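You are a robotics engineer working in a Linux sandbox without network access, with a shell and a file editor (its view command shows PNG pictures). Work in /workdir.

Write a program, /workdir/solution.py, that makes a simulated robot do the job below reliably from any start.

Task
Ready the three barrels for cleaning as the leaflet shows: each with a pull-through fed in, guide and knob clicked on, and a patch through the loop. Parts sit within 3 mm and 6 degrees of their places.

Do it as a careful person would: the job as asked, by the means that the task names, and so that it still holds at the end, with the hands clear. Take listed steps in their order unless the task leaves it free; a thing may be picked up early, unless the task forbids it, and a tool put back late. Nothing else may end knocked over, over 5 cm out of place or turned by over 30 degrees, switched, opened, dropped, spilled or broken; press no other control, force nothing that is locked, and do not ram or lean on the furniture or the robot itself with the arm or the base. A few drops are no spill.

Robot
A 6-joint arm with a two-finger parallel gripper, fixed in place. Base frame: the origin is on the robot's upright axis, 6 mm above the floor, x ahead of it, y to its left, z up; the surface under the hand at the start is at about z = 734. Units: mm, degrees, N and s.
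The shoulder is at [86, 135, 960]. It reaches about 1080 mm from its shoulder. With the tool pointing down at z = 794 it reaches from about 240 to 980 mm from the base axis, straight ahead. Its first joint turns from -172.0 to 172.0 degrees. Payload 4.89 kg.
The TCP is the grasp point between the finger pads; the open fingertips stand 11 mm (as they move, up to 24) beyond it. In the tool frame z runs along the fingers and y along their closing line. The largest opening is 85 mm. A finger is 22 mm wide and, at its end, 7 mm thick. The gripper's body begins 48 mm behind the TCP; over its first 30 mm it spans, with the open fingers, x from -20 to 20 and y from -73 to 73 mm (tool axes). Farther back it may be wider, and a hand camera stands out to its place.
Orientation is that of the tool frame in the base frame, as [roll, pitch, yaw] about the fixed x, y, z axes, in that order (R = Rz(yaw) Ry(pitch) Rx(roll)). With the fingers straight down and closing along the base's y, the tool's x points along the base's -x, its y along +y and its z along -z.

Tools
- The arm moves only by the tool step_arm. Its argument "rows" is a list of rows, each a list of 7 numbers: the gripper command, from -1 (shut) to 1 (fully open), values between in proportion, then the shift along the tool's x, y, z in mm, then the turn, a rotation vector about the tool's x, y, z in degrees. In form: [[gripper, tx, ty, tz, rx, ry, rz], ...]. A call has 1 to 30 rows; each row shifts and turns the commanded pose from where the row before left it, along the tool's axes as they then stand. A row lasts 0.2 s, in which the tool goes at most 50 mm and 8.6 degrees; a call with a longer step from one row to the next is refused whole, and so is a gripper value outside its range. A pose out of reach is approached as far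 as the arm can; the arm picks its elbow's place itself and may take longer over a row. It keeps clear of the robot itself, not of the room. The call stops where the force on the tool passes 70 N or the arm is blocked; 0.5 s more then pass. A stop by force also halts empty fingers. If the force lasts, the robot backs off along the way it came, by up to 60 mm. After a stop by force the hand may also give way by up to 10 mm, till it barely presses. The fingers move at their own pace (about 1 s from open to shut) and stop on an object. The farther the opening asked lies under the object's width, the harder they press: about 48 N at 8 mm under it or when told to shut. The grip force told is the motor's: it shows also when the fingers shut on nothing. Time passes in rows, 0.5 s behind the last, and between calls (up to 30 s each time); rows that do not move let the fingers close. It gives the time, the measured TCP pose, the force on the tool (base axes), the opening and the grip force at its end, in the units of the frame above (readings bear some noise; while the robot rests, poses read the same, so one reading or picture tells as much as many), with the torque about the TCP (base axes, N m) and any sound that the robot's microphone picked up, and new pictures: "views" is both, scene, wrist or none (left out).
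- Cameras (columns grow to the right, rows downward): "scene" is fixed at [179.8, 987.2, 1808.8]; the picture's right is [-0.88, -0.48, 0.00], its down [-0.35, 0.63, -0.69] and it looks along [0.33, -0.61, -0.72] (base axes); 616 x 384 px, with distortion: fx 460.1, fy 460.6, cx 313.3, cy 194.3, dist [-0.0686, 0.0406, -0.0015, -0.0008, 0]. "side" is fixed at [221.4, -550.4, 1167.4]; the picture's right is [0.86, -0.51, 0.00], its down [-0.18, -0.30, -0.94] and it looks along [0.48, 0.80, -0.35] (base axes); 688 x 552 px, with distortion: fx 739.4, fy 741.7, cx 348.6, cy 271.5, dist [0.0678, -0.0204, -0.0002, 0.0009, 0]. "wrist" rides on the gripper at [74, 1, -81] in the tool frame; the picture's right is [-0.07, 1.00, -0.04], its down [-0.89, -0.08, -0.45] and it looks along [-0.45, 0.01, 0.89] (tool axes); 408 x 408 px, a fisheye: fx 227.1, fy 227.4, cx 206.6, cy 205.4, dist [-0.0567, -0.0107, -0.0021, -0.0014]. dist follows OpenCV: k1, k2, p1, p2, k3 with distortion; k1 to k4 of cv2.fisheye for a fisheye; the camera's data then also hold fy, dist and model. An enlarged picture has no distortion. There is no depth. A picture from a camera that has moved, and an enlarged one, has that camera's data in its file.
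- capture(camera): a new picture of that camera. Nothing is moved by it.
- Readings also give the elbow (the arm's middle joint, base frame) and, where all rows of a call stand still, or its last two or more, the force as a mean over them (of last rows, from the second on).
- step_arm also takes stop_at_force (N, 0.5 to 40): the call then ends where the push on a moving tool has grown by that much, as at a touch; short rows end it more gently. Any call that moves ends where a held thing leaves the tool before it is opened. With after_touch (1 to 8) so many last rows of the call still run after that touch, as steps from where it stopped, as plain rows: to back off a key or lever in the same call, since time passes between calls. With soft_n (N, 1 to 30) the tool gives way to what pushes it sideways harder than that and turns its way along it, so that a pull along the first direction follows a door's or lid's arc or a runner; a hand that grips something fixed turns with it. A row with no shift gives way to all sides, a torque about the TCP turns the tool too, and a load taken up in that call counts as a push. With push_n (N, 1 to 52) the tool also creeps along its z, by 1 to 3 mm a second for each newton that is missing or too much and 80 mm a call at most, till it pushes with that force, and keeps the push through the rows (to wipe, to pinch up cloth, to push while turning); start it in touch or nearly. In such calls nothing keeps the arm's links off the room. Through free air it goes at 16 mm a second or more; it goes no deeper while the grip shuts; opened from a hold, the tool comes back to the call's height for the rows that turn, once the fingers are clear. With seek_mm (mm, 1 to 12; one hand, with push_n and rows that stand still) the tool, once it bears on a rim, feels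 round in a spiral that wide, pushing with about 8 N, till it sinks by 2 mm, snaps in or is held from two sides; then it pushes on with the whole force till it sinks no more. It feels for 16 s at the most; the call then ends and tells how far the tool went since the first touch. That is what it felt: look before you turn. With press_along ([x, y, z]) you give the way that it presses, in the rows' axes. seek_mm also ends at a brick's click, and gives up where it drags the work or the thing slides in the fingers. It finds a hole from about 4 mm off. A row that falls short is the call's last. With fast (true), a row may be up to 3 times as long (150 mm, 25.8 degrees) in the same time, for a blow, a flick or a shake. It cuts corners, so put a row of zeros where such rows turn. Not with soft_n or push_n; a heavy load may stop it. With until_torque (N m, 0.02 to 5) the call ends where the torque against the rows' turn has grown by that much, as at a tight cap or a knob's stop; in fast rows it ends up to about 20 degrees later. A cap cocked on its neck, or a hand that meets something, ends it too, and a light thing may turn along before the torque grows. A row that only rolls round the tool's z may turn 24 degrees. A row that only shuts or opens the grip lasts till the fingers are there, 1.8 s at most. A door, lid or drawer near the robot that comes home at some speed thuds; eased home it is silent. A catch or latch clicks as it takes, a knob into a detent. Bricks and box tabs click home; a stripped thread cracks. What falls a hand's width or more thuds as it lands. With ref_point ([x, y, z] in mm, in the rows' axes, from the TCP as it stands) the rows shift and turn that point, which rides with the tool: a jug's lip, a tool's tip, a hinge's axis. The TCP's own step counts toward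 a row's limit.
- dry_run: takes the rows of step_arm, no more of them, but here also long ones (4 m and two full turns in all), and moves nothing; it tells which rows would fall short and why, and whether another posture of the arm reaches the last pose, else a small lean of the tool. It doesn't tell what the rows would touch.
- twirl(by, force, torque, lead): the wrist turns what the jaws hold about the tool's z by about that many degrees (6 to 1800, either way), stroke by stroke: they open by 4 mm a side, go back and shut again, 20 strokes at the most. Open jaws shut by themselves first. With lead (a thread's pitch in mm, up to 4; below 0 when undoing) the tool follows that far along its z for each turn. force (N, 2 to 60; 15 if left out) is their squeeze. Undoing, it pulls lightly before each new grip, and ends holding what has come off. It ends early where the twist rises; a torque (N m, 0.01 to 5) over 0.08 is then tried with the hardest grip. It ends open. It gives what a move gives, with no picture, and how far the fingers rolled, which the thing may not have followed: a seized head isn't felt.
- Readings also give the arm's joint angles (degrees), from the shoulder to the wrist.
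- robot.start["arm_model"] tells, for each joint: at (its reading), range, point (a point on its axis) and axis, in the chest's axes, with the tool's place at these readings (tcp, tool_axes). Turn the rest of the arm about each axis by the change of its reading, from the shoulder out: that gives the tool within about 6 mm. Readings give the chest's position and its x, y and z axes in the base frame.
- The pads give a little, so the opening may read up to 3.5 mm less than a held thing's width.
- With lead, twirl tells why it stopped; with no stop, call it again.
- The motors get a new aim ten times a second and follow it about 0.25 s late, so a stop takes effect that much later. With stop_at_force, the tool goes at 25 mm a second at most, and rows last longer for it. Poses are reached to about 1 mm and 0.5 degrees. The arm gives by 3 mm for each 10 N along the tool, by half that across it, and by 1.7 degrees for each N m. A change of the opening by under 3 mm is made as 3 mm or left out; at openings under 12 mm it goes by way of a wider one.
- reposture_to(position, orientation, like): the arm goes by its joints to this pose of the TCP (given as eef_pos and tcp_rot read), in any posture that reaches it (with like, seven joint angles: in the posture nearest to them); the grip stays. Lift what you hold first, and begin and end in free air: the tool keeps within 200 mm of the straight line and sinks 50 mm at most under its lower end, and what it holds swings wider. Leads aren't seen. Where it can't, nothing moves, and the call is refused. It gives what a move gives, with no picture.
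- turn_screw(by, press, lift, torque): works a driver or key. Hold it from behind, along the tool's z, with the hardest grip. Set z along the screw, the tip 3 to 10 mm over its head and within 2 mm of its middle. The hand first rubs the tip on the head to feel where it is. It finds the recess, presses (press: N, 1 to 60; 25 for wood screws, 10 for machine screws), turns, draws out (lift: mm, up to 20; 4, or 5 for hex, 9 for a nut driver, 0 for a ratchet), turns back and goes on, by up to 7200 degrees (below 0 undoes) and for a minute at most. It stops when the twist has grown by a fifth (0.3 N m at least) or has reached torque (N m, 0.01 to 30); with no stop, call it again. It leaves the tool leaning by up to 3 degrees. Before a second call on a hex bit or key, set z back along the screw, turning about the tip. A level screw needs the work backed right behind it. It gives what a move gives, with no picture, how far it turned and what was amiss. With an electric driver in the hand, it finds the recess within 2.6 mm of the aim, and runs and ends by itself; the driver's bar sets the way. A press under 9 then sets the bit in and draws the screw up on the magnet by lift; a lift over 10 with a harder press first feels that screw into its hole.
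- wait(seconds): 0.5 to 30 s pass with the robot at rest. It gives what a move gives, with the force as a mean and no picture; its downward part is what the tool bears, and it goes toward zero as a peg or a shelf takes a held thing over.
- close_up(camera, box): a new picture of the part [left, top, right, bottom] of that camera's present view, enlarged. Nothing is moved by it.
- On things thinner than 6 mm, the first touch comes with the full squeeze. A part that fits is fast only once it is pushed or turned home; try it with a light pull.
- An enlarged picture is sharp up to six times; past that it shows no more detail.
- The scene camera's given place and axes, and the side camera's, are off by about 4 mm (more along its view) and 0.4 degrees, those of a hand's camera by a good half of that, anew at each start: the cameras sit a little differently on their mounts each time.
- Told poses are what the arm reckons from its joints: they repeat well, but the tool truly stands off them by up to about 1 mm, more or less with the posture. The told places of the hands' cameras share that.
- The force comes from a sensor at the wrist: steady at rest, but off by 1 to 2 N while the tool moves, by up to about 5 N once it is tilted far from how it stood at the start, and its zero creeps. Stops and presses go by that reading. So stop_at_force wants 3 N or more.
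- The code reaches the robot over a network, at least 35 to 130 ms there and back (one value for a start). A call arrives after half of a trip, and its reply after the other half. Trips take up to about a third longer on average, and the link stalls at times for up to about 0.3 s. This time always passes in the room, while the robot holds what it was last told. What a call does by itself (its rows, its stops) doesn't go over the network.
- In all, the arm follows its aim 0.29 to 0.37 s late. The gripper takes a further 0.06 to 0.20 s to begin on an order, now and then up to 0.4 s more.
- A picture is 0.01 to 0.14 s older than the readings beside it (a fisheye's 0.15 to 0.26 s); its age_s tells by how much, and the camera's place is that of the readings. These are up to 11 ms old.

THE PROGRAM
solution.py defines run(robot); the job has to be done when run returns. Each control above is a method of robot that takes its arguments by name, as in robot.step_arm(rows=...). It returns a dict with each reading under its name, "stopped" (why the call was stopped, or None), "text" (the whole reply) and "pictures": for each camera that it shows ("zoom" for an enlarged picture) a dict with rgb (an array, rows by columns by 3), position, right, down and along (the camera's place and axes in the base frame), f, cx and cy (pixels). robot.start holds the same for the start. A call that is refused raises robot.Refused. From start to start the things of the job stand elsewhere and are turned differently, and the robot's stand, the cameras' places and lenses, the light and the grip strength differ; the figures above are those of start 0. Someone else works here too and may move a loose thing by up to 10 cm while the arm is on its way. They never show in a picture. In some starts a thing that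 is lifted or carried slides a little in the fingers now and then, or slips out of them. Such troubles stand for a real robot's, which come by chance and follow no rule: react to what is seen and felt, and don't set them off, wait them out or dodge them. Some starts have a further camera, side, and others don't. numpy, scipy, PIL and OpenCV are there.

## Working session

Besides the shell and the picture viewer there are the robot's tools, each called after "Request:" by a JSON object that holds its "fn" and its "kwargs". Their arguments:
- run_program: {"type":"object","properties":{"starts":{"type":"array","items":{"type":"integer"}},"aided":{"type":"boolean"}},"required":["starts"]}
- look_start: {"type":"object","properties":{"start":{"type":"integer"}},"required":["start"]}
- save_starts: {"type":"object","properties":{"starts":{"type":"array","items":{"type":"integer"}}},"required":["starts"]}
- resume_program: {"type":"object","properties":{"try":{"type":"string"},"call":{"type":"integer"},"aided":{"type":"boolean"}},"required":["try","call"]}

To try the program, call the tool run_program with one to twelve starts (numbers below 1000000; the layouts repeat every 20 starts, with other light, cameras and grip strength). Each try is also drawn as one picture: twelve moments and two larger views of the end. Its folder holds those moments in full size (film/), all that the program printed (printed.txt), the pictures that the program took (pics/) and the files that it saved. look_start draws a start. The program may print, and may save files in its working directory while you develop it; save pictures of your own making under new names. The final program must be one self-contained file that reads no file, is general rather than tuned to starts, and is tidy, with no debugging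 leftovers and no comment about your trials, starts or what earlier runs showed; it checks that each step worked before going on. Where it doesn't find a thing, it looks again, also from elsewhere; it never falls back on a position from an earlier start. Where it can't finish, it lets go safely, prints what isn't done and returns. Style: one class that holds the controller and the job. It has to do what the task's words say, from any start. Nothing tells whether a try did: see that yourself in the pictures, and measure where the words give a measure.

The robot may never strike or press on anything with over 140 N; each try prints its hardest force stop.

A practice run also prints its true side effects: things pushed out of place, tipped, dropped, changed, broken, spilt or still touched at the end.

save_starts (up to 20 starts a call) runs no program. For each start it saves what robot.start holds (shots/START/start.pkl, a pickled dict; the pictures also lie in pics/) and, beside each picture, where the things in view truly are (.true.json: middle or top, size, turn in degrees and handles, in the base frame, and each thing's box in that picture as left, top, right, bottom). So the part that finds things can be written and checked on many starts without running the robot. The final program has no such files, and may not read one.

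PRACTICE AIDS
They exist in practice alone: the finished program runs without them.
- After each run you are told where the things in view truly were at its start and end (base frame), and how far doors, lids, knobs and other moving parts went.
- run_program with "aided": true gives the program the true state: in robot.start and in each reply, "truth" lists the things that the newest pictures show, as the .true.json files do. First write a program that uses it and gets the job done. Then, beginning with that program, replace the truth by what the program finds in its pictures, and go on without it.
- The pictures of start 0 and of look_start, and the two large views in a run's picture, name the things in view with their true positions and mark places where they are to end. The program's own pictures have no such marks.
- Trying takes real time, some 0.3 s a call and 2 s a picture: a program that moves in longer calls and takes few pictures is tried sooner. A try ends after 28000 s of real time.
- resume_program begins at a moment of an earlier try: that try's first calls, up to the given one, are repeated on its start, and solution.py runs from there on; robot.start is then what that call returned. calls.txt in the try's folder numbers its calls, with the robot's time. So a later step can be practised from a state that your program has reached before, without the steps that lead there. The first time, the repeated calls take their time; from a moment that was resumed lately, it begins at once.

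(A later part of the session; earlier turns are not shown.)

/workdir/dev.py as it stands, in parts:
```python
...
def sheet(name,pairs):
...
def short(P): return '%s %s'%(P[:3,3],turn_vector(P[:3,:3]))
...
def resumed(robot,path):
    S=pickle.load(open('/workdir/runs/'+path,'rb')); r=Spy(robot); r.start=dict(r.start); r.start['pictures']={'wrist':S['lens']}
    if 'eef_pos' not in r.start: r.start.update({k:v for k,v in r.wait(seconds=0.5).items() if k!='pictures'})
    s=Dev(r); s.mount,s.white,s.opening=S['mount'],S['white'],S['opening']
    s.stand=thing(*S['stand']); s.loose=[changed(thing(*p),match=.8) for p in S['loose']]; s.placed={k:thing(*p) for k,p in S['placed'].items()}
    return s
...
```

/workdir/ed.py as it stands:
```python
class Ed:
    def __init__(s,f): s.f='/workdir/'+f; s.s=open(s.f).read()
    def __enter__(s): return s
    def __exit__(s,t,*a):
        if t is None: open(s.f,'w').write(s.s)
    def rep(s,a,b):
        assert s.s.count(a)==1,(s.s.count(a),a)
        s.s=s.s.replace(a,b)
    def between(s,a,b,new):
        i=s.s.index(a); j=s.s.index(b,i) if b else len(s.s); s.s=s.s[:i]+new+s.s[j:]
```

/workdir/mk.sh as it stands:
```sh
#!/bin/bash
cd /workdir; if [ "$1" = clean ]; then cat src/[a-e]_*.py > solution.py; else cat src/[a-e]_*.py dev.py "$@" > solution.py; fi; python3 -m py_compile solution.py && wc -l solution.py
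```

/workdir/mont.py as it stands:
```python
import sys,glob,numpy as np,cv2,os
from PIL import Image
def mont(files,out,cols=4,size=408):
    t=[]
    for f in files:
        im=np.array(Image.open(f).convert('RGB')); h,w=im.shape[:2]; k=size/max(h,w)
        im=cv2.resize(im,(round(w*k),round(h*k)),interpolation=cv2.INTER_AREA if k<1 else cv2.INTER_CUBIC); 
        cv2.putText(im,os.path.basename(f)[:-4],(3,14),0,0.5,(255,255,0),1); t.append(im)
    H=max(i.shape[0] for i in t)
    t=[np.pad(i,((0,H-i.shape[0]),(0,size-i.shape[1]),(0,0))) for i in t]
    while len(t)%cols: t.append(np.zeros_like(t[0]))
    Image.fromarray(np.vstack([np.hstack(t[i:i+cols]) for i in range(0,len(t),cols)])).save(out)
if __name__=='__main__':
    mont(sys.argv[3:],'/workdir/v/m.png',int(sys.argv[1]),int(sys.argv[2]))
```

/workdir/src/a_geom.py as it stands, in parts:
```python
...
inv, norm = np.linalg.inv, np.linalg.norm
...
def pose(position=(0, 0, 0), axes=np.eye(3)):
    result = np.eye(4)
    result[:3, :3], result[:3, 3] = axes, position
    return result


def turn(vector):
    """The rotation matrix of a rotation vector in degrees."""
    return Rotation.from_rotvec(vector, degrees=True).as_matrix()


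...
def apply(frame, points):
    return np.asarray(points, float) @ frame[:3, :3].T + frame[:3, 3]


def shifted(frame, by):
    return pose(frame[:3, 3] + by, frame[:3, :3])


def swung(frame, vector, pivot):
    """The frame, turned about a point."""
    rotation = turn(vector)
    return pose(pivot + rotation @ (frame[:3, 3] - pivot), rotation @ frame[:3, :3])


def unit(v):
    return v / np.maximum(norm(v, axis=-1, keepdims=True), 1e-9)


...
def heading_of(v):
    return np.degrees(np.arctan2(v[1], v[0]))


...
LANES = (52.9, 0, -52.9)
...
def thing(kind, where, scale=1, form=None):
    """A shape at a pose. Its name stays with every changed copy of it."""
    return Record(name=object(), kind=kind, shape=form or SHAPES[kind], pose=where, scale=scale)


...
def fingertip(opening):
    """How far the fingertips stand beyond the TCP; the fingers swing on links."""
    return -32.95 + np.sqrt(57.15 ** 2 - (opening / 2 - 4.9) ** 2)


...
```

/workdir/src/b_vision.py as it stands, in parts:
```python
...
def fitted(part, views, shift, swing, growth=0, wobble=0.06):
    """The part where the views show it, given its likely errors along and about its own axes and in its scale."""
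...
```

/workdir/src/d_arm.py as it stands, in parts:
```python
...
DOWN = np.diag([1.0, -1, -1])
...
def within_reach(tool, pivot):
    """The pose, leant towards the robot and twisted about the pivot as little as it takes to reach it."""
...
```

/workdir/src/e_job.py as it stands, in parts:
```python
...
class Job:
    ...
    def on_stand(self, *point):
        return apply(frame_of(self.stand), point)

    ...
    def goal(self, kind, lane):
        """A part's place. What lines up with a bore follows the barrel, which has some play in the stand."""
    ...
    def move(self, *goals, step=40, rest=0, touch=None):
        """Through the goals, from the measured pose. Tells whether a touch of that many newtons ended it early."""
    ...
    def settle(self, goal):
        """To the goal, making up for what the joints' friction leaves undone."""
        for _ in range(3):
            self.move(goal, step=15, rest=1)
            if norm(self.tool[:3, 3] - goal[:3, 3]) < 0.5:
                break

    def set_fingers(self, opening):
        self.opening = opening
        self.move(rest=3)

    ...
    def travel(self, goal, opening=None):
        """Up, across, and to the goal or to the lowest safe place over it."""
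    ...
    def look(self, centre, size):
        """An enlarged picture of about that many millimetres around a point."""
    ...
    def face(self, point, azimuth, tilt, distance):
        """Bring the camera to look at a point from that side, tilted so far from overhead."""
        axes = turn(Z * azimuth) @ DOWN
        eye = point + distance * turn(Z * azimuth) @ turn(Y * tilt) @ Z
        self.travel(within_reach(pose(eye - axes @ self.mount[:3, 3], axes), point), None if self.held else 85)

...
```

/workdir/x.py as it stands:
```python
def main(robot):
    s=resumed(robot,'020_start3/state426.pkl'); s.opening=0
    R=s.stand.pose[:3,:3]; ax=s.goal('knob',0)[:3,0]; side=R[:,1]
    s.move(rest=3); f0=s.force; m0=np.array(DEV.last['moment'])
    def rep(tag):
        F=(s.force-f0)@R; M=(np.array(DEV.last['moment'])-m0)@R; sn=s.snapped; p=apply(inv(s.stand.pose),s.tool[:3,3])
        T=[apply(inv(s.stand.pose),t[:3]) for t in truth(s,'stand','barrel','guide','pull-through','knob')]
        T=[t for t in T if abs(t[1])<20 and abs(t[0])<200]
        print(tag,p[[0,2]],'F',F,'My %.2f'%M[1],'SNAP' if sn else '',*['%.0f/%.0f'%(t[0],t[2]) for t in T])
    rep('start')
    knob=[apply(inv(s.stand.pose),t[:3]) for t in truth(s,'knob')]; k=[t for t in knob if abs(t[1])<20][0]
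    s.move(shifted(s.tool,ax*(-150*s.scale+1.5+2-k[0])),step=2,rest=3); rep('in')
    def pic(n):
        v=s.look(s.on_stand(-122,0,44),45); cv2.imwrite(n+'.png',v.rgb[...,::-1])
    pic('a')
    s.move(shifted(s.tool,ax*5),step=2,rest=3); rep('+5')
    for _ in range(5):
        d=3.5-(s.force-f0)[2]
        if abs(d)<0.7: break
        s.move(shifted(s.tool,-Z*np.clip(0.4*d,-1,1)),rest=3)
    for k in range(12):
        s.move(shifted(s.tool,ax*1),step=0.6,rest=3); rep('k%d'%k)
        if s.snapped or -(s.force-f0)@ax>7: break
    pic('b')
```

Request:
{"fn": "resume_program", "kwargs": {"try": "020_start3", "call": 444, "aided": true}}

```text
start 3: the program ran to its end; ended at 682 s after 36 calls; force stops 0; side effects: pt knob1 is still touched; picture: runs/023_start3/film.png
truly, at the start (base frame, mm): cleaning stand middle [792.0, 230.0, 766.0], turned -79.0 degrees; pistol barrel middle [688.0, 510.0, 764.0], turned -76.0 degrees; pull-through middle [606.0, 156.0, 765.0], turned 2.0 degrees; rolled patch middle [697.0, -60.0, 775.0], turned 39.0 degrees; pistol barrel middle [735.0, 522.0, 764.0], turned -76.0 degrees; pull-through middle [635.0, 157.0, 765.0], turned 2.0 degrees; rolled patch middle [698.0, -84.0, 775.0], turned 176.0 degrees; pistol barrel middle [783.0, 533.0, 764.0], turned -76.0 degrees; pull-through middle [663.0, 158.0, 765.0], turned 2.0 degrees; rolled patch middle [695.0, -141.0, 775.0], turned -44.0 degrees; bore guide middle [813.0, -119.0, 761.0], turned 83.0 degrees; pull knob middle [611.0, 551.0, 762.0], turned -177.0 degrees; bore guide middle [866.0, -105.0, 760.0], turned -81.0 degrees; pull knob middle [614.0, 488.0, 762.0], turned -177.0 degrees; bore guide middle [920.0, -97.0, 760.0], turned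 -81.0 degrees; pull knob middle [617.0, 426.0, 762.0], turned -177.0 degrees
truly, at the end (base frame, mm): cleaning stand middle [792.0, 230.0, 766.0], turned -79.0 degrees; pistol barrel middle [837.0, 255.0, 780.0], turned -78.0 degrees; pull-through middle [841.0, 233.0, 784.0], turned 11.0 degrees; rolled patch middle [697.0, -60.0, 775.0], turned 39.0 degrees; pistol barrel middle [789.0, 246.0, 780.0], turned -78.0 degrees; pull-through middle [797.0, 207.0, 786.0], turned 12.0 degrees; rolled patch middle [698.0, -84.0, 775.0], turned 176.0 degrees; pistol barrel middle [741.0, 237.0, 780.0], turned -79.0 degrees; pull-through middle [746.0, 214.0, 784.0], turned 11.0 degrees; rolled patch middle [695.0, -141.0, 775.0], turned -44.0 degrees; bore guide middle [856.0, 162.0, 786.0], turned -21.0 degrees; pull knob middle [611.0, 551.0, 762.0], turned -177.0 degrees; bore guide middle [808.0, 153.0, 786.0], turned -36.0 degrees; pull knob middle [768.0, 350.0, 783.0], turned 103.0 degrees; bore guide middle [760.0, 144.0, 786.0], turned -146.0 degrees; pull knob middle [813.0, 376.0, 783.0], turned 70.0 degrees
start [-160.9   58.8] F [0. 0. 0.] My 0.00  2/23 -15/37 80/43 9/41 -159/41
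in [-136.7   58.9] F [-0.1  0.2  0.1] My -0.06  2/23 -15/37 80/43 17/41 -136/41
+5 [-131.5   58.7] F [-0.2  0.3  0. ] My -0.01  2/23 -15/37 80/43 17/41 -131/40
k0 [-130.9   57.6] F [-0.9  0.2  3. ] My -0.01  2/23 -15/37 80/43 18/43 -130/40
k1 [-130.2   57.7] F [-1.   0.2  3. ] My -0.02  2/23 -15/37 80/43 19/43 -129/40
k2 [-129.1   57.6] F [-1.1  0.3  3. ] My -0.01  2/23 -14/37 81/43 20/43 -127/40
k3 [-128.2   57.7] F [-2.3  0.1  3. ] My -0.03  2/23 -14/37 81/43 20/43 -126/40
k4 [-126.5   58.1] F [-1.5 -0.2  4.2] My -0.08  2/23 -14/37 81/43 22/43 -125/40
k5 [-126.    58.1] F [-1.5 -0.3  4.8] My -0.11  2/23 -14/37 81/43 22/43 -124/40
k6 [-125.4   58.2] F [-1.6 -0.4  4.8] My -0.11  2/23 -14/37 81/43 23/43 -124/40
k7 [-123.9   58.2] F [-1.6 -1.   5. ] My -0.14  2/23 -14/37 81/43 24/43 -122/40
k8 [-123.6   58.2] F [-1.6 -0.8  4.9] My -0.03  2/23 -14/37 81/43 25/43 -122/40
k9 [-122.3   58.4] F [-1.4 -0.5  4.8] My -0.04  2/23 -14/37 81/43 26/43 -120/40
k10 [-122.3   58.4] F [-3.8 -0.8  4.9] My -0.02  2/23 -14/37 81/43 26/43 -120/40
k11 [-122.3   58.4] F [-4.1 -0.6  4.8] My -0.08  2/23 -14/37 81/43 26/43 -120/40
calls 36 pics 2 real 64 cpu 1
```

```bash
cd /workdir && python3 mont.py 2 600 runs/023_start3/[ab].png
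```

```text
(no output)
```

View /workdir/v/m.png

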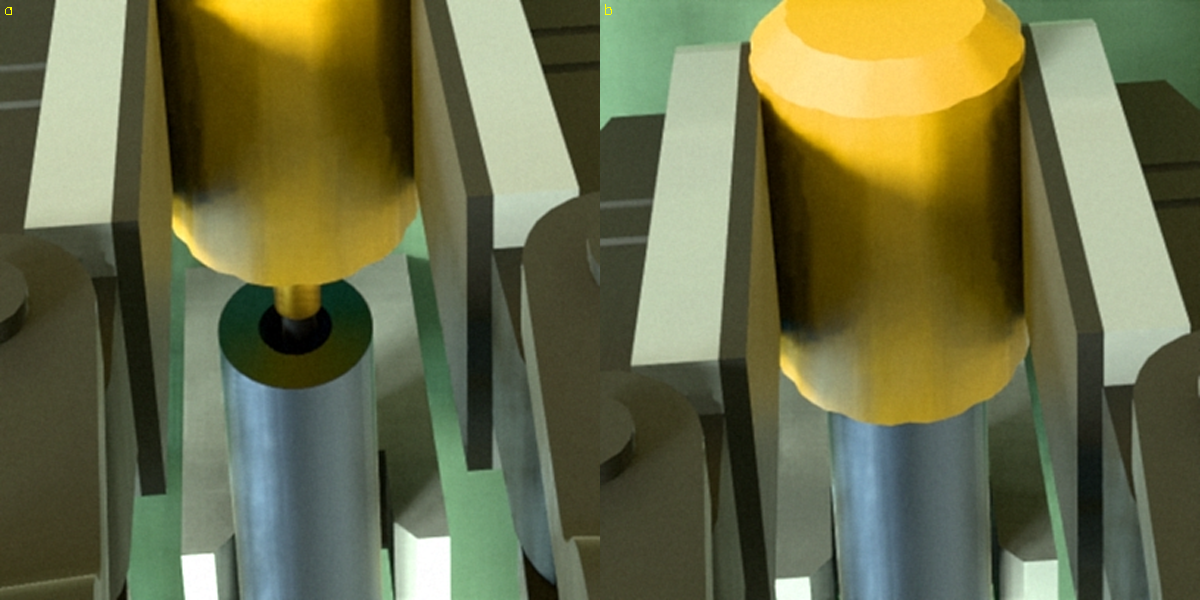

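```bash
cd /workdir && python3 - <<'E'
from ed import Ed
with Ed('x.py') as e:
    e.between("    def pic(n)",None,'''    def pic(n):
        v=s.look(s.on_stand(-135,0,44),70); cv2.imwrite(n+'.png',v.rgb[...,::-1])
    s.move(shifted(s.tool,ax*7),step=2,rest=3); rep('+9')
    up=s.tool; mouth=apply(s.tool,(0,0,18))+ax*8
    s.move(swung(s.tool,side*4,mouth),rest=3); rep('pitched')
    s.move(shifted(s.tool,-ax*11),step=3,rest=3); rep('back')
    s.move(shifted(up,-ax*10),rest=3); rep('level')
    s.set_fingers(32); rep('open'); s.move(shifted(s.tool,Z*50),rest=3); rep('up')
    k=s.scale; c=s.goal('knob',0)[:3,3]-ax*1
    A=c+ax*(22.5*k+1); B=c-ax*(16.5*k+2); w=norm(A-B)
    axes=turn(side*-5)@turn(Z*heading_of(-side))@DOWN
    edge=np.array([0,np.sign(axes[:,1]@ax)*w/2,fingertip(w)])
    tool=pose(A+Z*1.5*k-axes@edge,axes)
    s.opening=w; s.move(shifted(tool,Z*50),rest=3); pic('a'); s.move(shifted(tool,Z*3),step=10,rest=3); f0=s.force; m0=np.array(DEV.last['moment']); rep('over %.1f %.1f'%(w,s.width))
    for _ in range(9):
        d=2.5-(s.force-f0)[2]
        if abs(d)<0.7: break
        s.move(shifted(s.tool,-Z*np.clip(0.4*d,-1,1)),rest=3)
    rep('down %.1f'%(s.tool[2,3]-tool[2,3])); pic('b')
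    s.set_fingers(w-6); rep('pinch %.1f'%s.width); pic('c')
    s.move(shifted(s.tool,Z*3),rest=2); s.set_fingers(w); s.move(shifted(s.tool,Z*30),rest=2); rep('end')
''')
E
./mk.sh x.py
```

```text
1158 solution.py
```

Request:
{"fn": "resume_program", "kwargs": {"try": "020_start3", "call": 444, "aided": true}}

```text
start 3: the program ran to its end; ended at 683 s after 34 calls; force stops 0; side effects: none; picture: runs/024_start3/film.png
truly, at the start (base frame, mm): cleaning stand middle [792.0, 230.0, 766.0], turned -79.0 degrees; pistol barrel middle [688.0, 510.0, 764.0], turned -76.0 degrees; pull-through middle [606.0, 156.0, 765.0], turned 2.0 degrees; rolled patch middle [697.0, -60.0, 775.0], turned 39.0 degrees; pistol barrel middle [735.0, 522.0, 764.0], turned -76.0 degrees; pull-through middle [635.0, 157.0, 765.0], turned 2.0 degrees; rolled patch middle [698.0, -84.0, 775.0], turned 176.0 degrees; pistol barrel middle [783.0, 533.0, 764.0], turned -76.0 degrees; pull-through middle [663.0, 158.0, 765.0], turned 2.0 degrees; rolled patch middle [695.0, -141.0, 775.0], turned -44.0 degrees; bore guide middle [813.0, -119.0, 761.0], turned 83.0 degrees; pull knob middle [611.0, 551.0, 762.0], turned -177.0 degrees; bore guide middle [866.0, -105.0, 760.0], turned -81.0 degrees; pull knob middle [614.0, 488.0, 762.0], turned -177.0 degrees; bore guide middle [920.0, -97.0, 760.0], turned -81.0 degrees; pull knob middle [617.0, 426.0, 762.0], turned -177.0 degrees
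truly, at the end (base frame, mm): cleaning stand middle [792.0, 230.0, 766.0], turned -79.0 degrees; pistol barrel middle [837.0, 255.0, 780.0], turned -78.0 degrees; pull-through middle [841.0, 233.0, 784.0], turned 11.0 degrees; rolled patch middle [697.0, -60.0, 775.0], turned 39.0 degrees; pistol barrel middle [789.0, 247.0, 780.0], turned -78.0 degrees; pull-through middle [795.0, 217.0, 784.0], turned 12.0 degrees; rolled patch middle [698.0, -84.0, 775.0], turned 176.0 degrees; pistol barrel middle [741.0, 237.0, 780.0], turned -79.0 degrees; pull-through middle [746.0, 214.0, 784.0], turned 11.0 degrees; rolled patch middle [695.0, -141.0, 775.0], turned -44.0 degrees; bore guide middle [856.0, 162.0, 786.0], turned -21.0 degrees; pull knob middle [611.0, 551.0, 762.0], turned -177.0 degrees; bore guide middle [808.0, 154.0, 786.0], turned -36.0 degrees; pull knob middle [764.0, 361.0, 765.0], turned 11.0 degrees; bore guide middle [760.0, 144.0, 786.0], turned -146.0 degrees; pull knob middle [813.0, 376.0, 783.0], turned 70.0 degrees
start [-160.9   58.8] F [0. 0. 0.] My 0.00  2/23 -15/37 80/43 9/41 -159/41
in [-137.    58.6] F [-0.1  0.2  0.1] My -0.04  2/23 -15/37 80/43 11/41 -136/40
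+9 [-130.    58.7] F [-0.3  0.1  0.1] My 0.01  2/23 -15/37 80/43 19/41 -128/41
pitched [-128.4   59.9] F [-0.5 -0.1  0.2] My 0.05  2/23 -15/37 80/43 19/41 -128/42
back [-139.3   59.1] F [-0.1  0.2  0.2] My 0.04  2/23 -15/37 80/43 17/41 -140/41
level [-140.1   58.7] F [0.1 0.  0.1] My -0.00  2/23 -15/37 80/43 17/41 -139/41
open [-140.1   58.7] F [-0.1  0.1  0.2] My 0.09  2/23 -15/37 80/43 18/41 -132/22
up [-140.   108.6] F [-0.1 -0.2  0.4] My 0.01  2/23 -15/37 80/43 18/41 -132/22
over 38.9 39.1 [-139.8   64.7] F [0. 0. 0.] My 0.00  2/23 -15/37 80/43 18/41 -132/22
down 1.5 [-139.7   62.6] F [-0.1  0.3  2. ] My -0.04  2/23 -15/37 80/43 18/43 -132/22
pinch 33.5 [-137.9   63.1] F [ 0.9 -0.2  3.3] My -0.22  2/23 -15/37 80/43 16/43 -132/22
end [-139.    94.2] F [-0.  -0.2  0.2] My -0.06  2/23 -15/37 80/43 15/41 -132/22
calls 34 pics 3 real 41 cpu 1
```

```bash
cd /workdir && python3 mont.py 3 480 runs/024_start3/[abc].png
```

```text
(no output)
```

View /workdir/v/m.png

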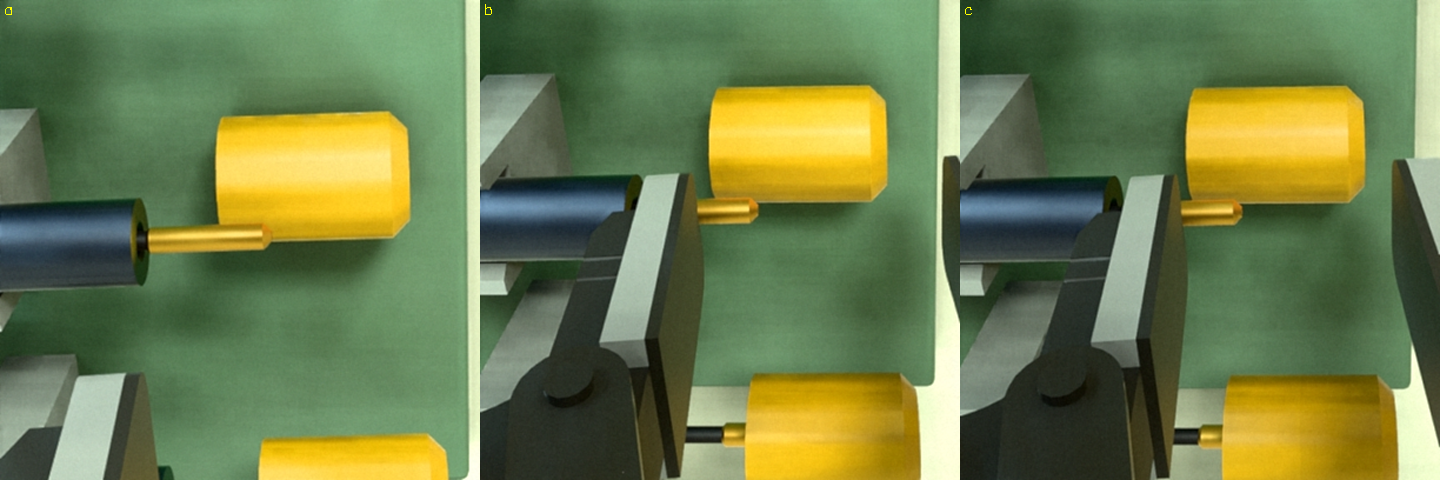

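```bash
cd /workdir && python3 - <<'E'
from ed import Ed
with Ed('x.py') as e:
    e.between("    s.move(shifted(s.tool,ax*7)","    s.set_fingers(32)",'''    pic('0')
''')
    e.rep("c=s.goal('knob',0)[:3,3]-ax*1","c=s.goal('knob',0)[:3,3]+ax*1")
    e.rep("-k[0])),step=2,rest=3)","-k[0])),step=1,rest=3)")
    e.rep("pic('a'); ","pic('a'); print(short(inv(s.goal('knob',0))@fitted(thing('knob',s.goal('knob',0),k),[s.look(c,60)],2,(0,6,3)).pose)); ")
E
./mk.sh x.py
```

```text
1154 solution.py
```

Request:
{"fn": "resume_program", "kwargs": {"try": "020_start3", "call": 444, "aided": true}}

```text
start 3: the program ran to its end; ended at 676 s after 27 calls; force stops 0; side effects: none; picture: runs/025_start3/film.png
truly, at the start (base frame, mm): cleaning stand middle [792.0, 230.0, 766.0], turned -79.0 degrees; pistol barrel middle [688.0, 510.0, 764.0], turned -76.0 degrees; pull-through middle [606.0, 156.0, 765.0], turned 2.0 degrees; rolled patch middle [697.0, -60.0, 775.0], turned 39.0 degrees; pistol barrel middle [735.0, 522.0, 764.0], turned -76.0 degrees; pull-through middle [635.0, 157.0, 765.0], turned 2.0 degrees; rolled patch middle [698.0, -84.0, 775.0], turned 176.0 degrees; pistol barrel middle [783.0, 533.0, 764.0], turned -76.0 degrees; pull-through middle [663.0, 158.0, 765.0], turned 2.0 degrees; rolled patch middle [695.0, -141.0, 775.0], turned -44.0 degrees; bore guide middle [813.0, -119.0, 761.0], turned 83.0 degrees; pull knob middle [611.0, 551.0, 762.0], turned -177.0 degrees; bore guide middle [866.0, -105.0, 760.0], turned -81.0 degrees; pull knob middle [614.0, 488.0, 762.0], turned -177.0 degrees; bore guide middle [920.0, -97.0, 760.0], turned -81.0 degrees; pull knob middle [617.0, 426.0, 762.0], turned -177.0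 degrees
truly, at the end (base frame, mm): cleaning stand middle [792.0, 230.0, 766.0], turned -79.0 degrees; pistol barrel middle [837.0, 255.0, 780.0], turned -78.0 degrees; pull-through middle [841.0, 233.0, 784.0], turned 11.0 degrees; rolled patch middle [697.0, -60.0, 775.0], turned 39.0 degrees; pistol barrel middle [789.0, 247.0, 780.0], turned -78.0 degrees; pull-through middle [795.0, 221.0, 784.0], turned 12.0 degrees; rolled patch middle [698.0, -84.0, 775.0], turned 176.0 degrees; pistol barrel middle [741.0, 237.0, 780.0], turned -79.0 degrees; pull-through middle [746.0, 214.0, 784.0], turned 11.0 degrees; rolled patch middle [695.0, -141.0, 775.0], turned -44.0 degrees; bore guide middle [856.0, 162.0, 786.0], turned -21.0 degrees; pull knob middle [611.0, 551.0, 762.0], turned -177.0 degrees; bore guide middle [808.0, 154.0, 786.0], turned -36.0 degrees; pull knob middle [765.0, 365.0, 783.0], turned 97.0 degrees; bore guide middle [760.0, 144.0, 786.0], turned -146.0 degrees; pull knob middle [813.0, 376.0, 783.0], turned 70.0 degrees
start [-160.9   58.8] F [0. 0. 0.] My 0.00  2/23 -15/37 80/43 9/41 -159/41
in [-136.3   58.8] F [-0.2  0.1  0. ] My -0.06  2/23 -15/37 80/43 13/41 -135/41
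open [-136.3   58.8] F [-0.3  0.   0.3] My -0.05  2/23 -15/37 80/43 13/41 -135/39
up [-136.1  109.1] F [-0.2  0.   0.1] My -0.03  2/23 -15/37 80/43 13/41 -135/39
[ 2.8 -0.  -1.4] [-0.  -5.2  0.3]
over 38.9 39.1 [-137.2   64. ] F [0. 0. 0.] My 0.00  2/23 -15/37 80/43 13/41 -135/39
down 1.5 [-137.2   62.6] F [-0.3  0.1  2.4] My -0.11  2/23 -15/37 80/43 13/43 -135/39
pinch 34.1 [-136.6   63. ] F [1.4 0.1 3.5] My -0.13  2/23 -15/37 80/43 11/43 -136/39
end [-137.    94.4] F [-0.1 -0.1 -0.3] My -0.01  2/23 -15/37 80/43 11/41 -136/40
calls 27 pics 5 real 30 cpu 1
```

```bash
cd /workdir && python3 mont.py 4 400 runs/025_start3/[0abc].png
```

```text
(no output)
```

View /workdir/v/m.png

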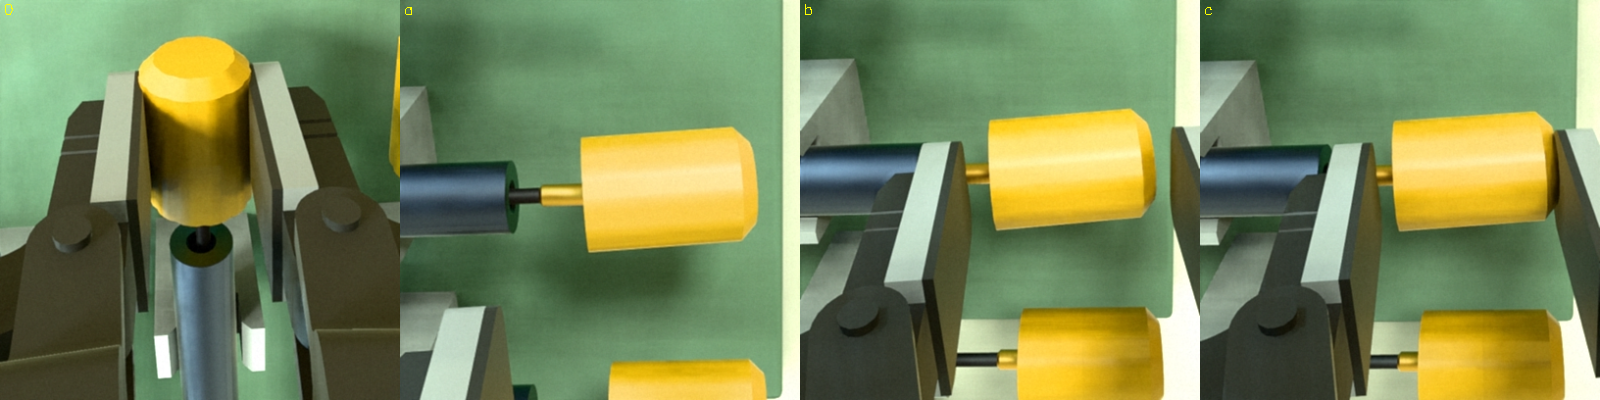

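```bash
cd /workdir && python3 - <<'E'
from ed import Ed
with Ed('x.py') as e:
    e.rep("; pic('c')","; s.set_fingers(w-9.2); rep('pinch %.1f'%s.width); pic('c')")
    e.rep("A=c+ax*(22.5*k+1); B=c-ax*(16.5*k+2)","A=c+ax*(22.5*k+3); B=c-ax*(16.5*k+1)")
    e.rep("rep('end')","rep('end'); pic('d')")
E
./mk.sh x.py
```

```text
1154 solution.py
```

Request:
{"fn": "resume_program", "kwargs": {"try": "020_start3", "call": 444, "aided": true}}

```text
start 3: the program ran to its end; ended at 679 s after 31 calls; force stops 0; side effects: none; picture: runs/026_start3/film.png
truly, at the start (base frame, mm): cleaning stand middle [792.0, 230.0, 766.0], turned -79.0 degrees; pistol barrel middle [688.0, 510.0, 764.0], turned -76.0 degrees; pull-through middle [606.0, 156.0, 765.0], turned 2.0 degrees; rolled patch middle [697.0, -60.0, 775.0], turned 39.0 degrees; pistol barrel middle [735.0, 522.0, 764.0], turned -76.0 degrees; pull-through middle [635.0, 157.0, 765.0], turned 2.0 degrees; rolled patch middle [698.0, -84.0, 775.0], turned 176.0 degrees; pistol barrel middle [783.0, 533.0, 764.0], turned -76.0 degrees; pull-through middle [663.0, 158.0, 765.0], turned 2.0 degrees; rolled patch middle [695.0, -141.0, 775.0], turned -44.0 degrees; bore guide middle [813.0, -119.0, 761.0], turned 83.0 degrees; pull knob middle [611.0, 551.0, 762.0], turned -177.0 degrees; bore guide middle [866.0, -105.0, 760.0], turned -81.0 degrees; pull knob middle [614.0, 488.0, 762.0], turned -177.0 degrees; bore guide middle [920.0, -97.0, 760.0], turned -81.0 degrees; pull knob middle [617.0, 426.0, 762.0], turned -177.0 degrees
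truly, at the end (base frame, mm): cleaning stand middle [792.0, 230.0, 766.0], turned -79.0 degrees; pistol barrel middle [837.0, 255.0, 780.0], turned -78.0 degrees; pull-through middle [841.0, 233.0, 784.0], turned 11.0 degrees; rolled patch middle [697.0, -60.0, 775.0], turned 39.0 degrees; pistol barrel middle [789.0, 246.0, 780.0], turned -78.0 degrees; pull-through middle [794.0, 218.0, 784.0], turned 12.0 degrees; rolled patch middle [698.0, -84.0, 775.0], turned 176.0 degrees; pistol barrel middle [741.0, 237.0, 780.0], turned -79.0 degrees; pull-through middle [746.0, 214.0, 784.0], turned 11.0 degrees; rolled patch middle [695.0, -141.0, 775.0], turned -44.0 degrees; bore guide middle [856.0, 162.0, 786.0], turned -21.0 degrees; pull knob middle [611.0, 551.0, 762.0], turned -177.0 degrees; bore guide middle [808.0, 153.0, 786.0], turned -36.0 degrees; pull knob middle [766.0, 361.0, 783.0], turned 40.0 degrees; bore guide middle [760.0, 144.0, 786.0], turned -146.0 degrees; pull knob middle [813.0, 376.0, 783.0], turned 70.0 degrees
start [-160.9   58.8] F [0. 0. 0.] My 0.00  2/23 -15/37 80/43 9/41 -159/41
in [-136.2   58.6] F [-0.3  0.2 -0. ] My -0.01  2/23 -15/37 80/43 11/41 -135/40
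open [-136.2   58.6] F [-0.3  0.1  0.2] My -0.05  2/23 -15/37 80/43 11/41 -136/39
up [-136.2  108.7] F [-0.2  0.   0.3] My -0.04  2/23 -15/37 80/43 11/41 -136/39
[ 2.2 -0.3 -1.3] [ 0.  -4.7  0.6]
over 39.9 40.0 [-135.    64.8] F [0. 0. 0.] My 0.00  2/23 -14/37 81/43 13/41 -135/39
down 1.2 [-135.9   62.2] F [ 0.9 -0.8  3.1] My -0.10  2/23 -14/37 81/43 13/41 -135/39
pinch 35.3 [-135.3   62.7] F [ 2.3 -0.5  4.3] My -0.06  2/23 -15/37 80/43 11/43 -135/39
pinch 34.1 [-135.    62.9] F [1.9 0.4 4.3] My -0.05 SNAP 2/23 -15/37 80/43 11/43 -134/39
end [-135.6   93.5] F [ 1.5 -0.3 -1.3] My 0.00 SNAP 2/23 -14/37 81/43 14/41 -131/40
calls 31 pics 6 real 42 cpu 1
```

```bash
cd /workdir && python3 mont.py 4 400 runs/026_start3/[abcd].png
```

```text
(no output)
```

View /workdir/v/m.png

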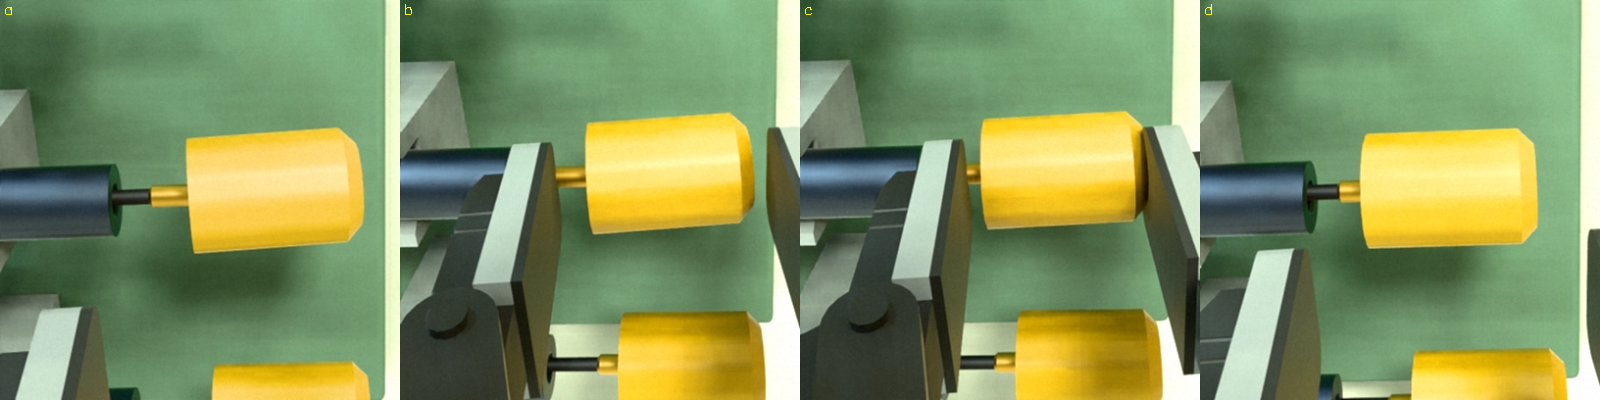

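```bash
cd /workdir && ls start0 start0/pics pics | head -40; ls shots/0 shots/0/pics; python3 -c "
import json
for t in json.load(open('shots/0/pics/000_scene.true.json')) if isinstance(json.load(open('shots/0/pics/000_scene.true.json')),list) else json.load(open('shots/0/pics/000_scene.true.json')).items(): print(str(t)[:260])" | awk '!s[$2$3]++' | head -20
```

```text
pics:

start0:
pics

start0/pics:
000_scene.json
000_scene.png
000_side.json
000_side.png
000_wrist.json
000_wrist.png
shots/0:
pics
start.pkl

shots/0/pics:
000_scene.json
000_scene.png
000_scene.true.json
000_side.json
000_side.png
000_side.true.json
000_wrist.json
000_wrist.png
000_wrist.true.json
('time_s', 0.0)
('things', [{'name': 'cleaning stand', 'centre': [753.0, 162.0, 758.0], 'size': [338.0, 145.0, 48.0], 'yaw': -103.0, 'tilt': 0, 'foot_top_z': [734.0, 782.0], 'box': [225, 163, 332, 245]}, {'name': 'pistol barrel', 'centre': [667.0, 471.0, 757.0], 'size': [30.0
```

View /workdir/start0/pics/000_side.png

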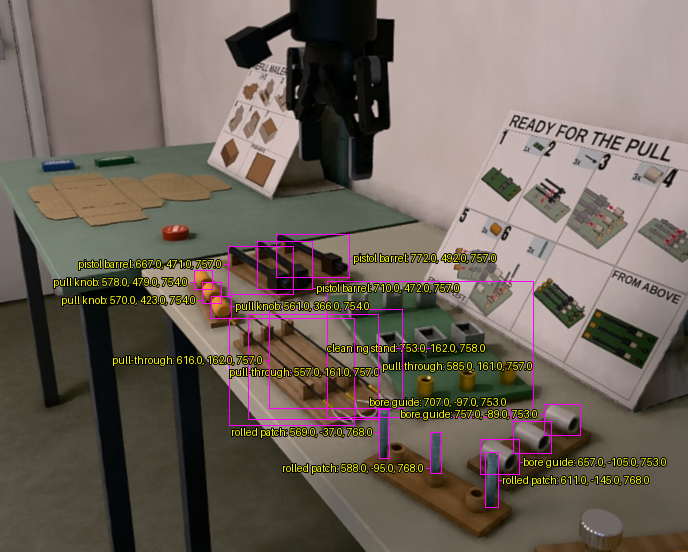

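```bash
cd /workdir && cat > x.py <<'E'
def main(robot):
    s=resumed(robot,'020_start3/state25.pkl')
    s.opening=85
    P=s.on_stand(130,150,60); R=s.stand.pose[:3,:3]
    look=unit(R[:,1]*1-Z*0.75)
    for n,(dx,d) in enumerate(((0,260),)):
        axes=turn(R[:,0]*30)@turn(Z*heading_of(-R[:,1]))@DOWN
        s.travel(within_reach(pose(P-look*d-axes@s.mount[:3,3],axes),P))
        cv2.imwrite('a.png',s.look(P,330).rgb[...,::-1])
        for k,x in enumerate((-45,0,45)): cv2.imwrite('b%d.png'%k,s.look(P+R[:,0]*x,130).rgb[...,::-1])
E
./mk.sh x.py; ls runs | head -20 | tr '\n' ' '; ls runs/00[1-3]*/ | head -50 | tr '\n' ' '
```

```text
1135 solution.py
002_start0 003_start0 004_start0 005_start0 006_start0 007_start0 008_start0 009_start0 010_start0 011_start0 012_start0 014_start0 015_start0 016_start0 016_start10 016_start11 016_start14 016_start15 016_start16 016_start19 runs/002_start0/: calls.txt film film.png pics printed.txt solution.py z_a.png z_b.png z_c.png z_d.png z_e.png z_f.png z_g.png z_h.png z_i.png z_j.png  runs/003_start0/: barrel.pkl barrel.png barrel_w.pkl barrel_w.png calls.txt cup.pkl cup.png cup2.pkl cup2.png cup_w.pkl cup_w.png film film.png guideA.pkl guideA.png guideA_w.pkl guideA_w.png guideB.pkl guideB.png guideB_w.pkl guideB_w.png guideT.pkl guideT.png guideT_w.pkl guideT_w.png knobA.pkl knobA.png knobA_w.pkl knobA_w.png knobB.pkl knobB.png 
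```

Request:
{"fn": "resume_program", "kwargs": {"try": "020_start3", "call": 1}}

```text
start 3: the program ran to its end; ended at 7 s after 5 calls; force stops 0; side effects: none; picture: runs/027_start3/film.png
truly, at the start (base frame, mm): cleaning stand middle [792.0, 230.0, 766.0], turned -79.0 degrees; pistol barrel middle [688.0, 510.0, 764.0], turned -76.0 degrees; pull-through middle [606.0, 156.0, 765.0], turned 2.0 degrees; rolled patch middle [697.0, -60.0, 775.0], turned 39.0 degrees; pistol barrel middle [735.0, 522.0, 764.0], turned -76.0 degrees; pull-through middle [635.0, 157.0, 765.0], turned 2.0 degrees; rolled patch middle [698.0, -84.0, 775.0], turned 176.0 degrees; pistol barrel middle [783.0, 533.0, 764.0], turned -76.0 degrees; pull-through middle [663.0, 158.0, 765.0], turned 2.0 degrees; rolled patch middle [695.0, -141.0, 775.0], turned -44.0 degrees; bore guide middle [813.0, -119.0, 761.0], turned 83.0 degrees; pull knob middle [611.0, 551.0, 762.0], turned -177.0 degrees; bore guide middle [866.0, -105.0, 760.0], turned -81.0 degrees; pull knob middle [614.0, 488.0, 762.0], turned -177.0 degrees; bore guide middle [920.0, -97.0, 760.0], turned -81.0 degrees; pull knob middle [617.0, 426.0, 762.0], turned -177.0 degrees
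truly, at the end (base frame, mm): cleaning stand middle [792.0, 230.0, 766.0], turned -79.0 degrees; pistol barrel middle [688.0, 510.0, 764.0], turned -76.0 degrees; pull-through middle [606.0, 156.0, 765.0], turned 2.0 degrees; rolled patch middle [697.0, -60.0, 775.0], turned 39.0 degrees; pistol barrel middle [735.0, 522.0, 764.0], turned -76.0 degrees; pull-through middle [635.0, 157.0, 765.0], turned 2.0 degrees; rolled patch middle [698.0, -84.0, 775.0], turned 176.0 degrees; pistol barrel middle [783.0, 533.0, 764.0], turned -76.0 degrees; pull-through middle [663.0, 158.0, 765.0], turned 2.0 degrees; rolled patch middle [695.0, -141.0, 775.0], turned -44.0 degrees; bore guide middle [813.0, -119.0, 761.0], turned 83.0 degrees; pull knob middle [611.0, 551.0, 762.0], turned -177.0 degrees; bore guide middle [866.0, -105.0, 760.0], turned -81.0 degrees; pull knob middle [614.0, 488.0, 762.0], turned -177.0 degrees; bore guide middle [920.0, -97.0, 760.0], turned -81.0 degrees; pull knob middle [617.0, 426.0, 762.0], turned -177.0 degrees
calls 5 pics 4 real 3 cpu 1
```

```bash
cd /workdir && python3 mont.py 4 408 runs/027_start3/[ab]*.png
```

```text
(no output)
```

View /workdir/v/m.png

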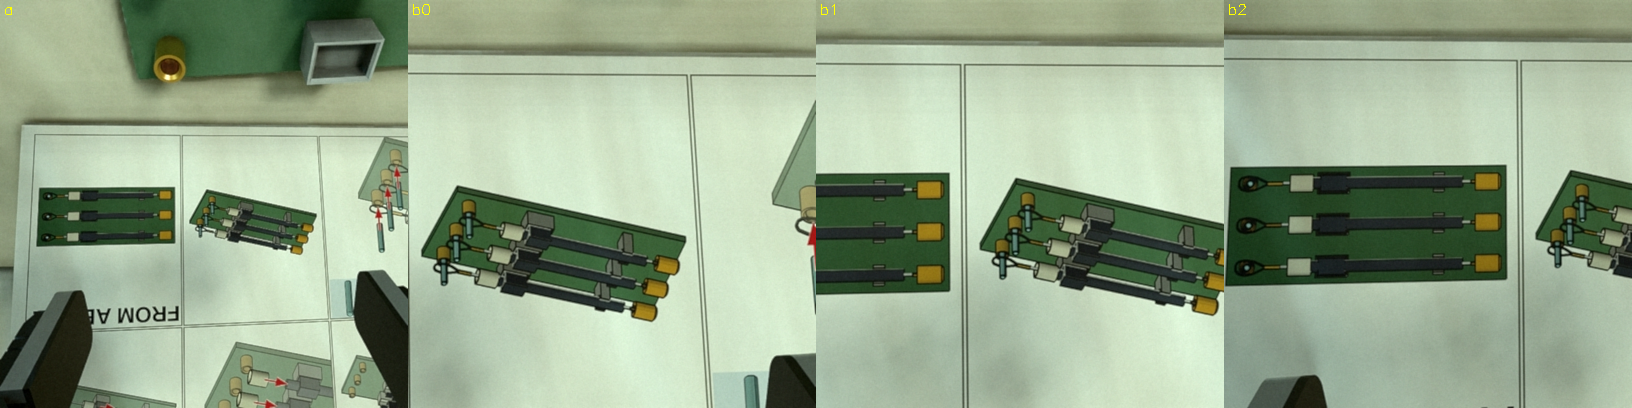

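```bash
cd /workdir && cat > t.py <<'E'
import cv2,numpy as np
im=cv2.imread('runs/027_start3/b2.png'); big=cv2.resize(im,None,fx=4,fy=4,interpolation=cv2.INTER_CUBIC)
g=big[...,1].astype(float); m=(g<0.55*cv2.blur(cv2.dilate(g,np.ones((41,41))),(9,9))).astype(np.uint8)|(g<70)
n,l=cv2.connectedComponents(m.astype(np.uint8)); pts=np.argwhere(l==l[200*4,150*4])[:,::-1]
c=np.array([pts[(pts@d).argmax()] for d in ((1,1),(-1,1),(-1,-1),(1,-1))],np.float32); print(c/4)
k=4.4; dst=np.array([(-173.6,-73.6),(173.6,-73.6),(173.6,73.6),(-173.6,73.6)])
out=cv2.warpPerspective(big,cv2.getPerspectiveTransform(c,((dst+(180,80))*k).astype(np.float32)),(int(360*k),int(110*k)))
out=np.clip(255*(out/255.)**0.6,0,255).astype(np.uint8)
for x in (-166.5,-133.5,-117.1,30.2,62.8,71.9,100.7,108.5,128.5,149.5,163.7): cv2.line(out,(int((x+180)*k),int(45*k)),(int((x+180)*k),int(74*k)),(0,0,255),1)
cv2.imwrite('v/m.png',out)
E
python3 t.py
```

```text
[[407.75 407.75]
 [  0.   407.75]
 [  0.     0.  ]
 [407.75   0.  ]]
```

View /workdir/v/m.png

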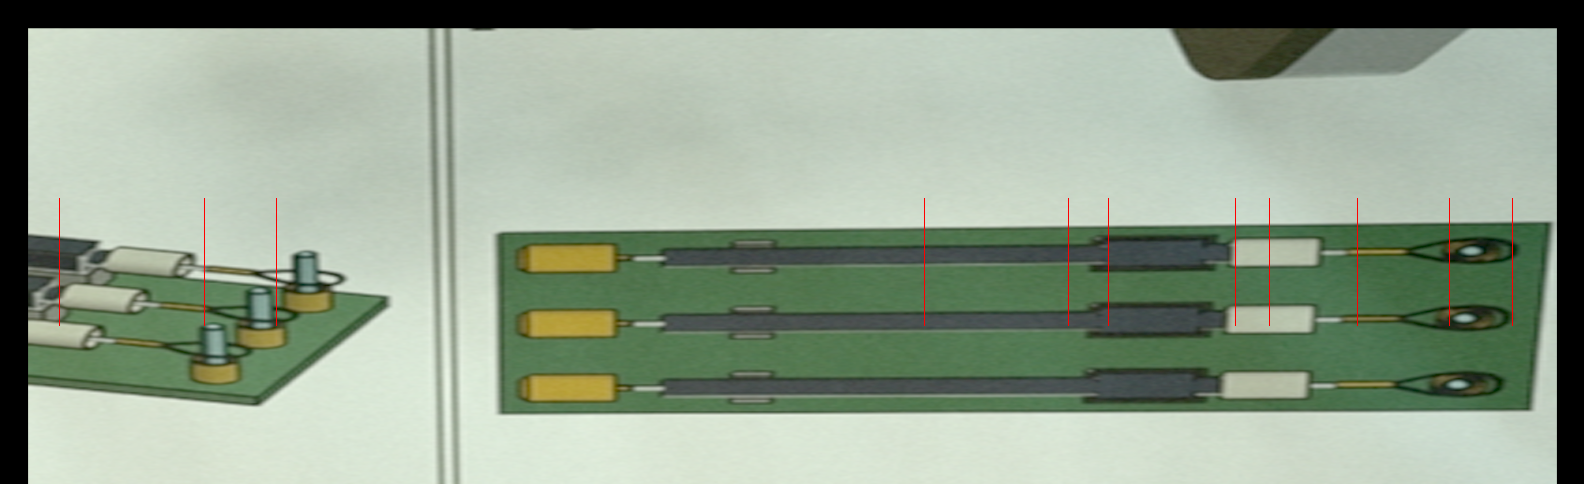

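```bash
cd /workdir && python3 - <<'E'
from ed import Ed
with Ed('t.py') as e:
    e.rep("out=cv2.warpP","c=cv2.perspectiveTransform(np.float32([[(498,234),(1551,223),(1531,409),(500,413)]]),cv2.getPerspectiveTransform(((dst+(180,80))*k).astype(np.float32),c))[0]\nout=cv2.warpP")
E
python3 t.py
```

```text
[[407.75 407.75]
 [  0.   407.75]
 [  0.     0.  ]
 [407.75   0.  ]]
```

View /workdir/v/m.png

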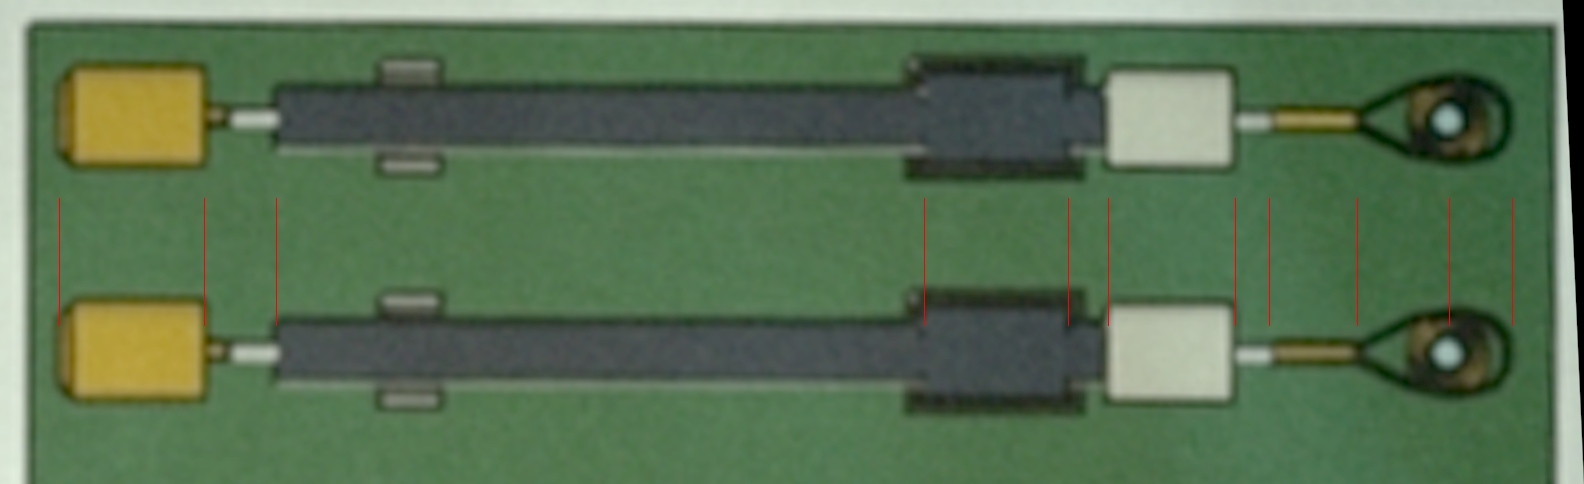

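```bash
cd /workdir && cat > x.py <<'E'
def main(robot):
    s=resumed(robot,'020_start3/state426.pkl'); R=s.stand.pose[:3,:3]; ax=R[:,0]; yaw=heading_of(ax)
    def rods():
        s.robot.capture(camera='scene'); return [(t['tilt'],t['foot_top_z'][1]-t['foot_top_z'][0]) for t in DEV.truth if t['name']=='pull-through']
    print([t for t in (rods() and DEV.truth) if t['name']=='pull-through'][0],rods())
    P=s.on_stand(148,26,45); n=0
    for az in (yaw-75,yaw):
        s.face(P,az,50,170); v=s.look(P,110); cv2.imwrite('a%d.png'%n,v.rgb[...,::-1]); n+=1
        sheet('rod',[(s.placed['pull-through',l],v) for l in LANES])
    for lane in (52.9,0):
        g=s.goal('pull-through',lane); c=apply(g,X*127.5*s.scale)
        tool=pose(c+Z*17,turn(Z*(yaw+180))@DOWN)
        s.travel(tool,13); s.move(tool,step=10); s.settle(tool); s.set_fingers(0); print('grip',s.width,rods()); s.set_fingers(13); print('free',rods())
        for a in (8,-8,-8,-8):
            s.set_fingers(0); s.move(swung(tool,ax*a,c),rest=2); r=rods(); s.set_fingers(13); s.move(tool,rest=2); print(a,r,rods())
E
./mk.sh x.py
```

```text
1140 solution.py
```

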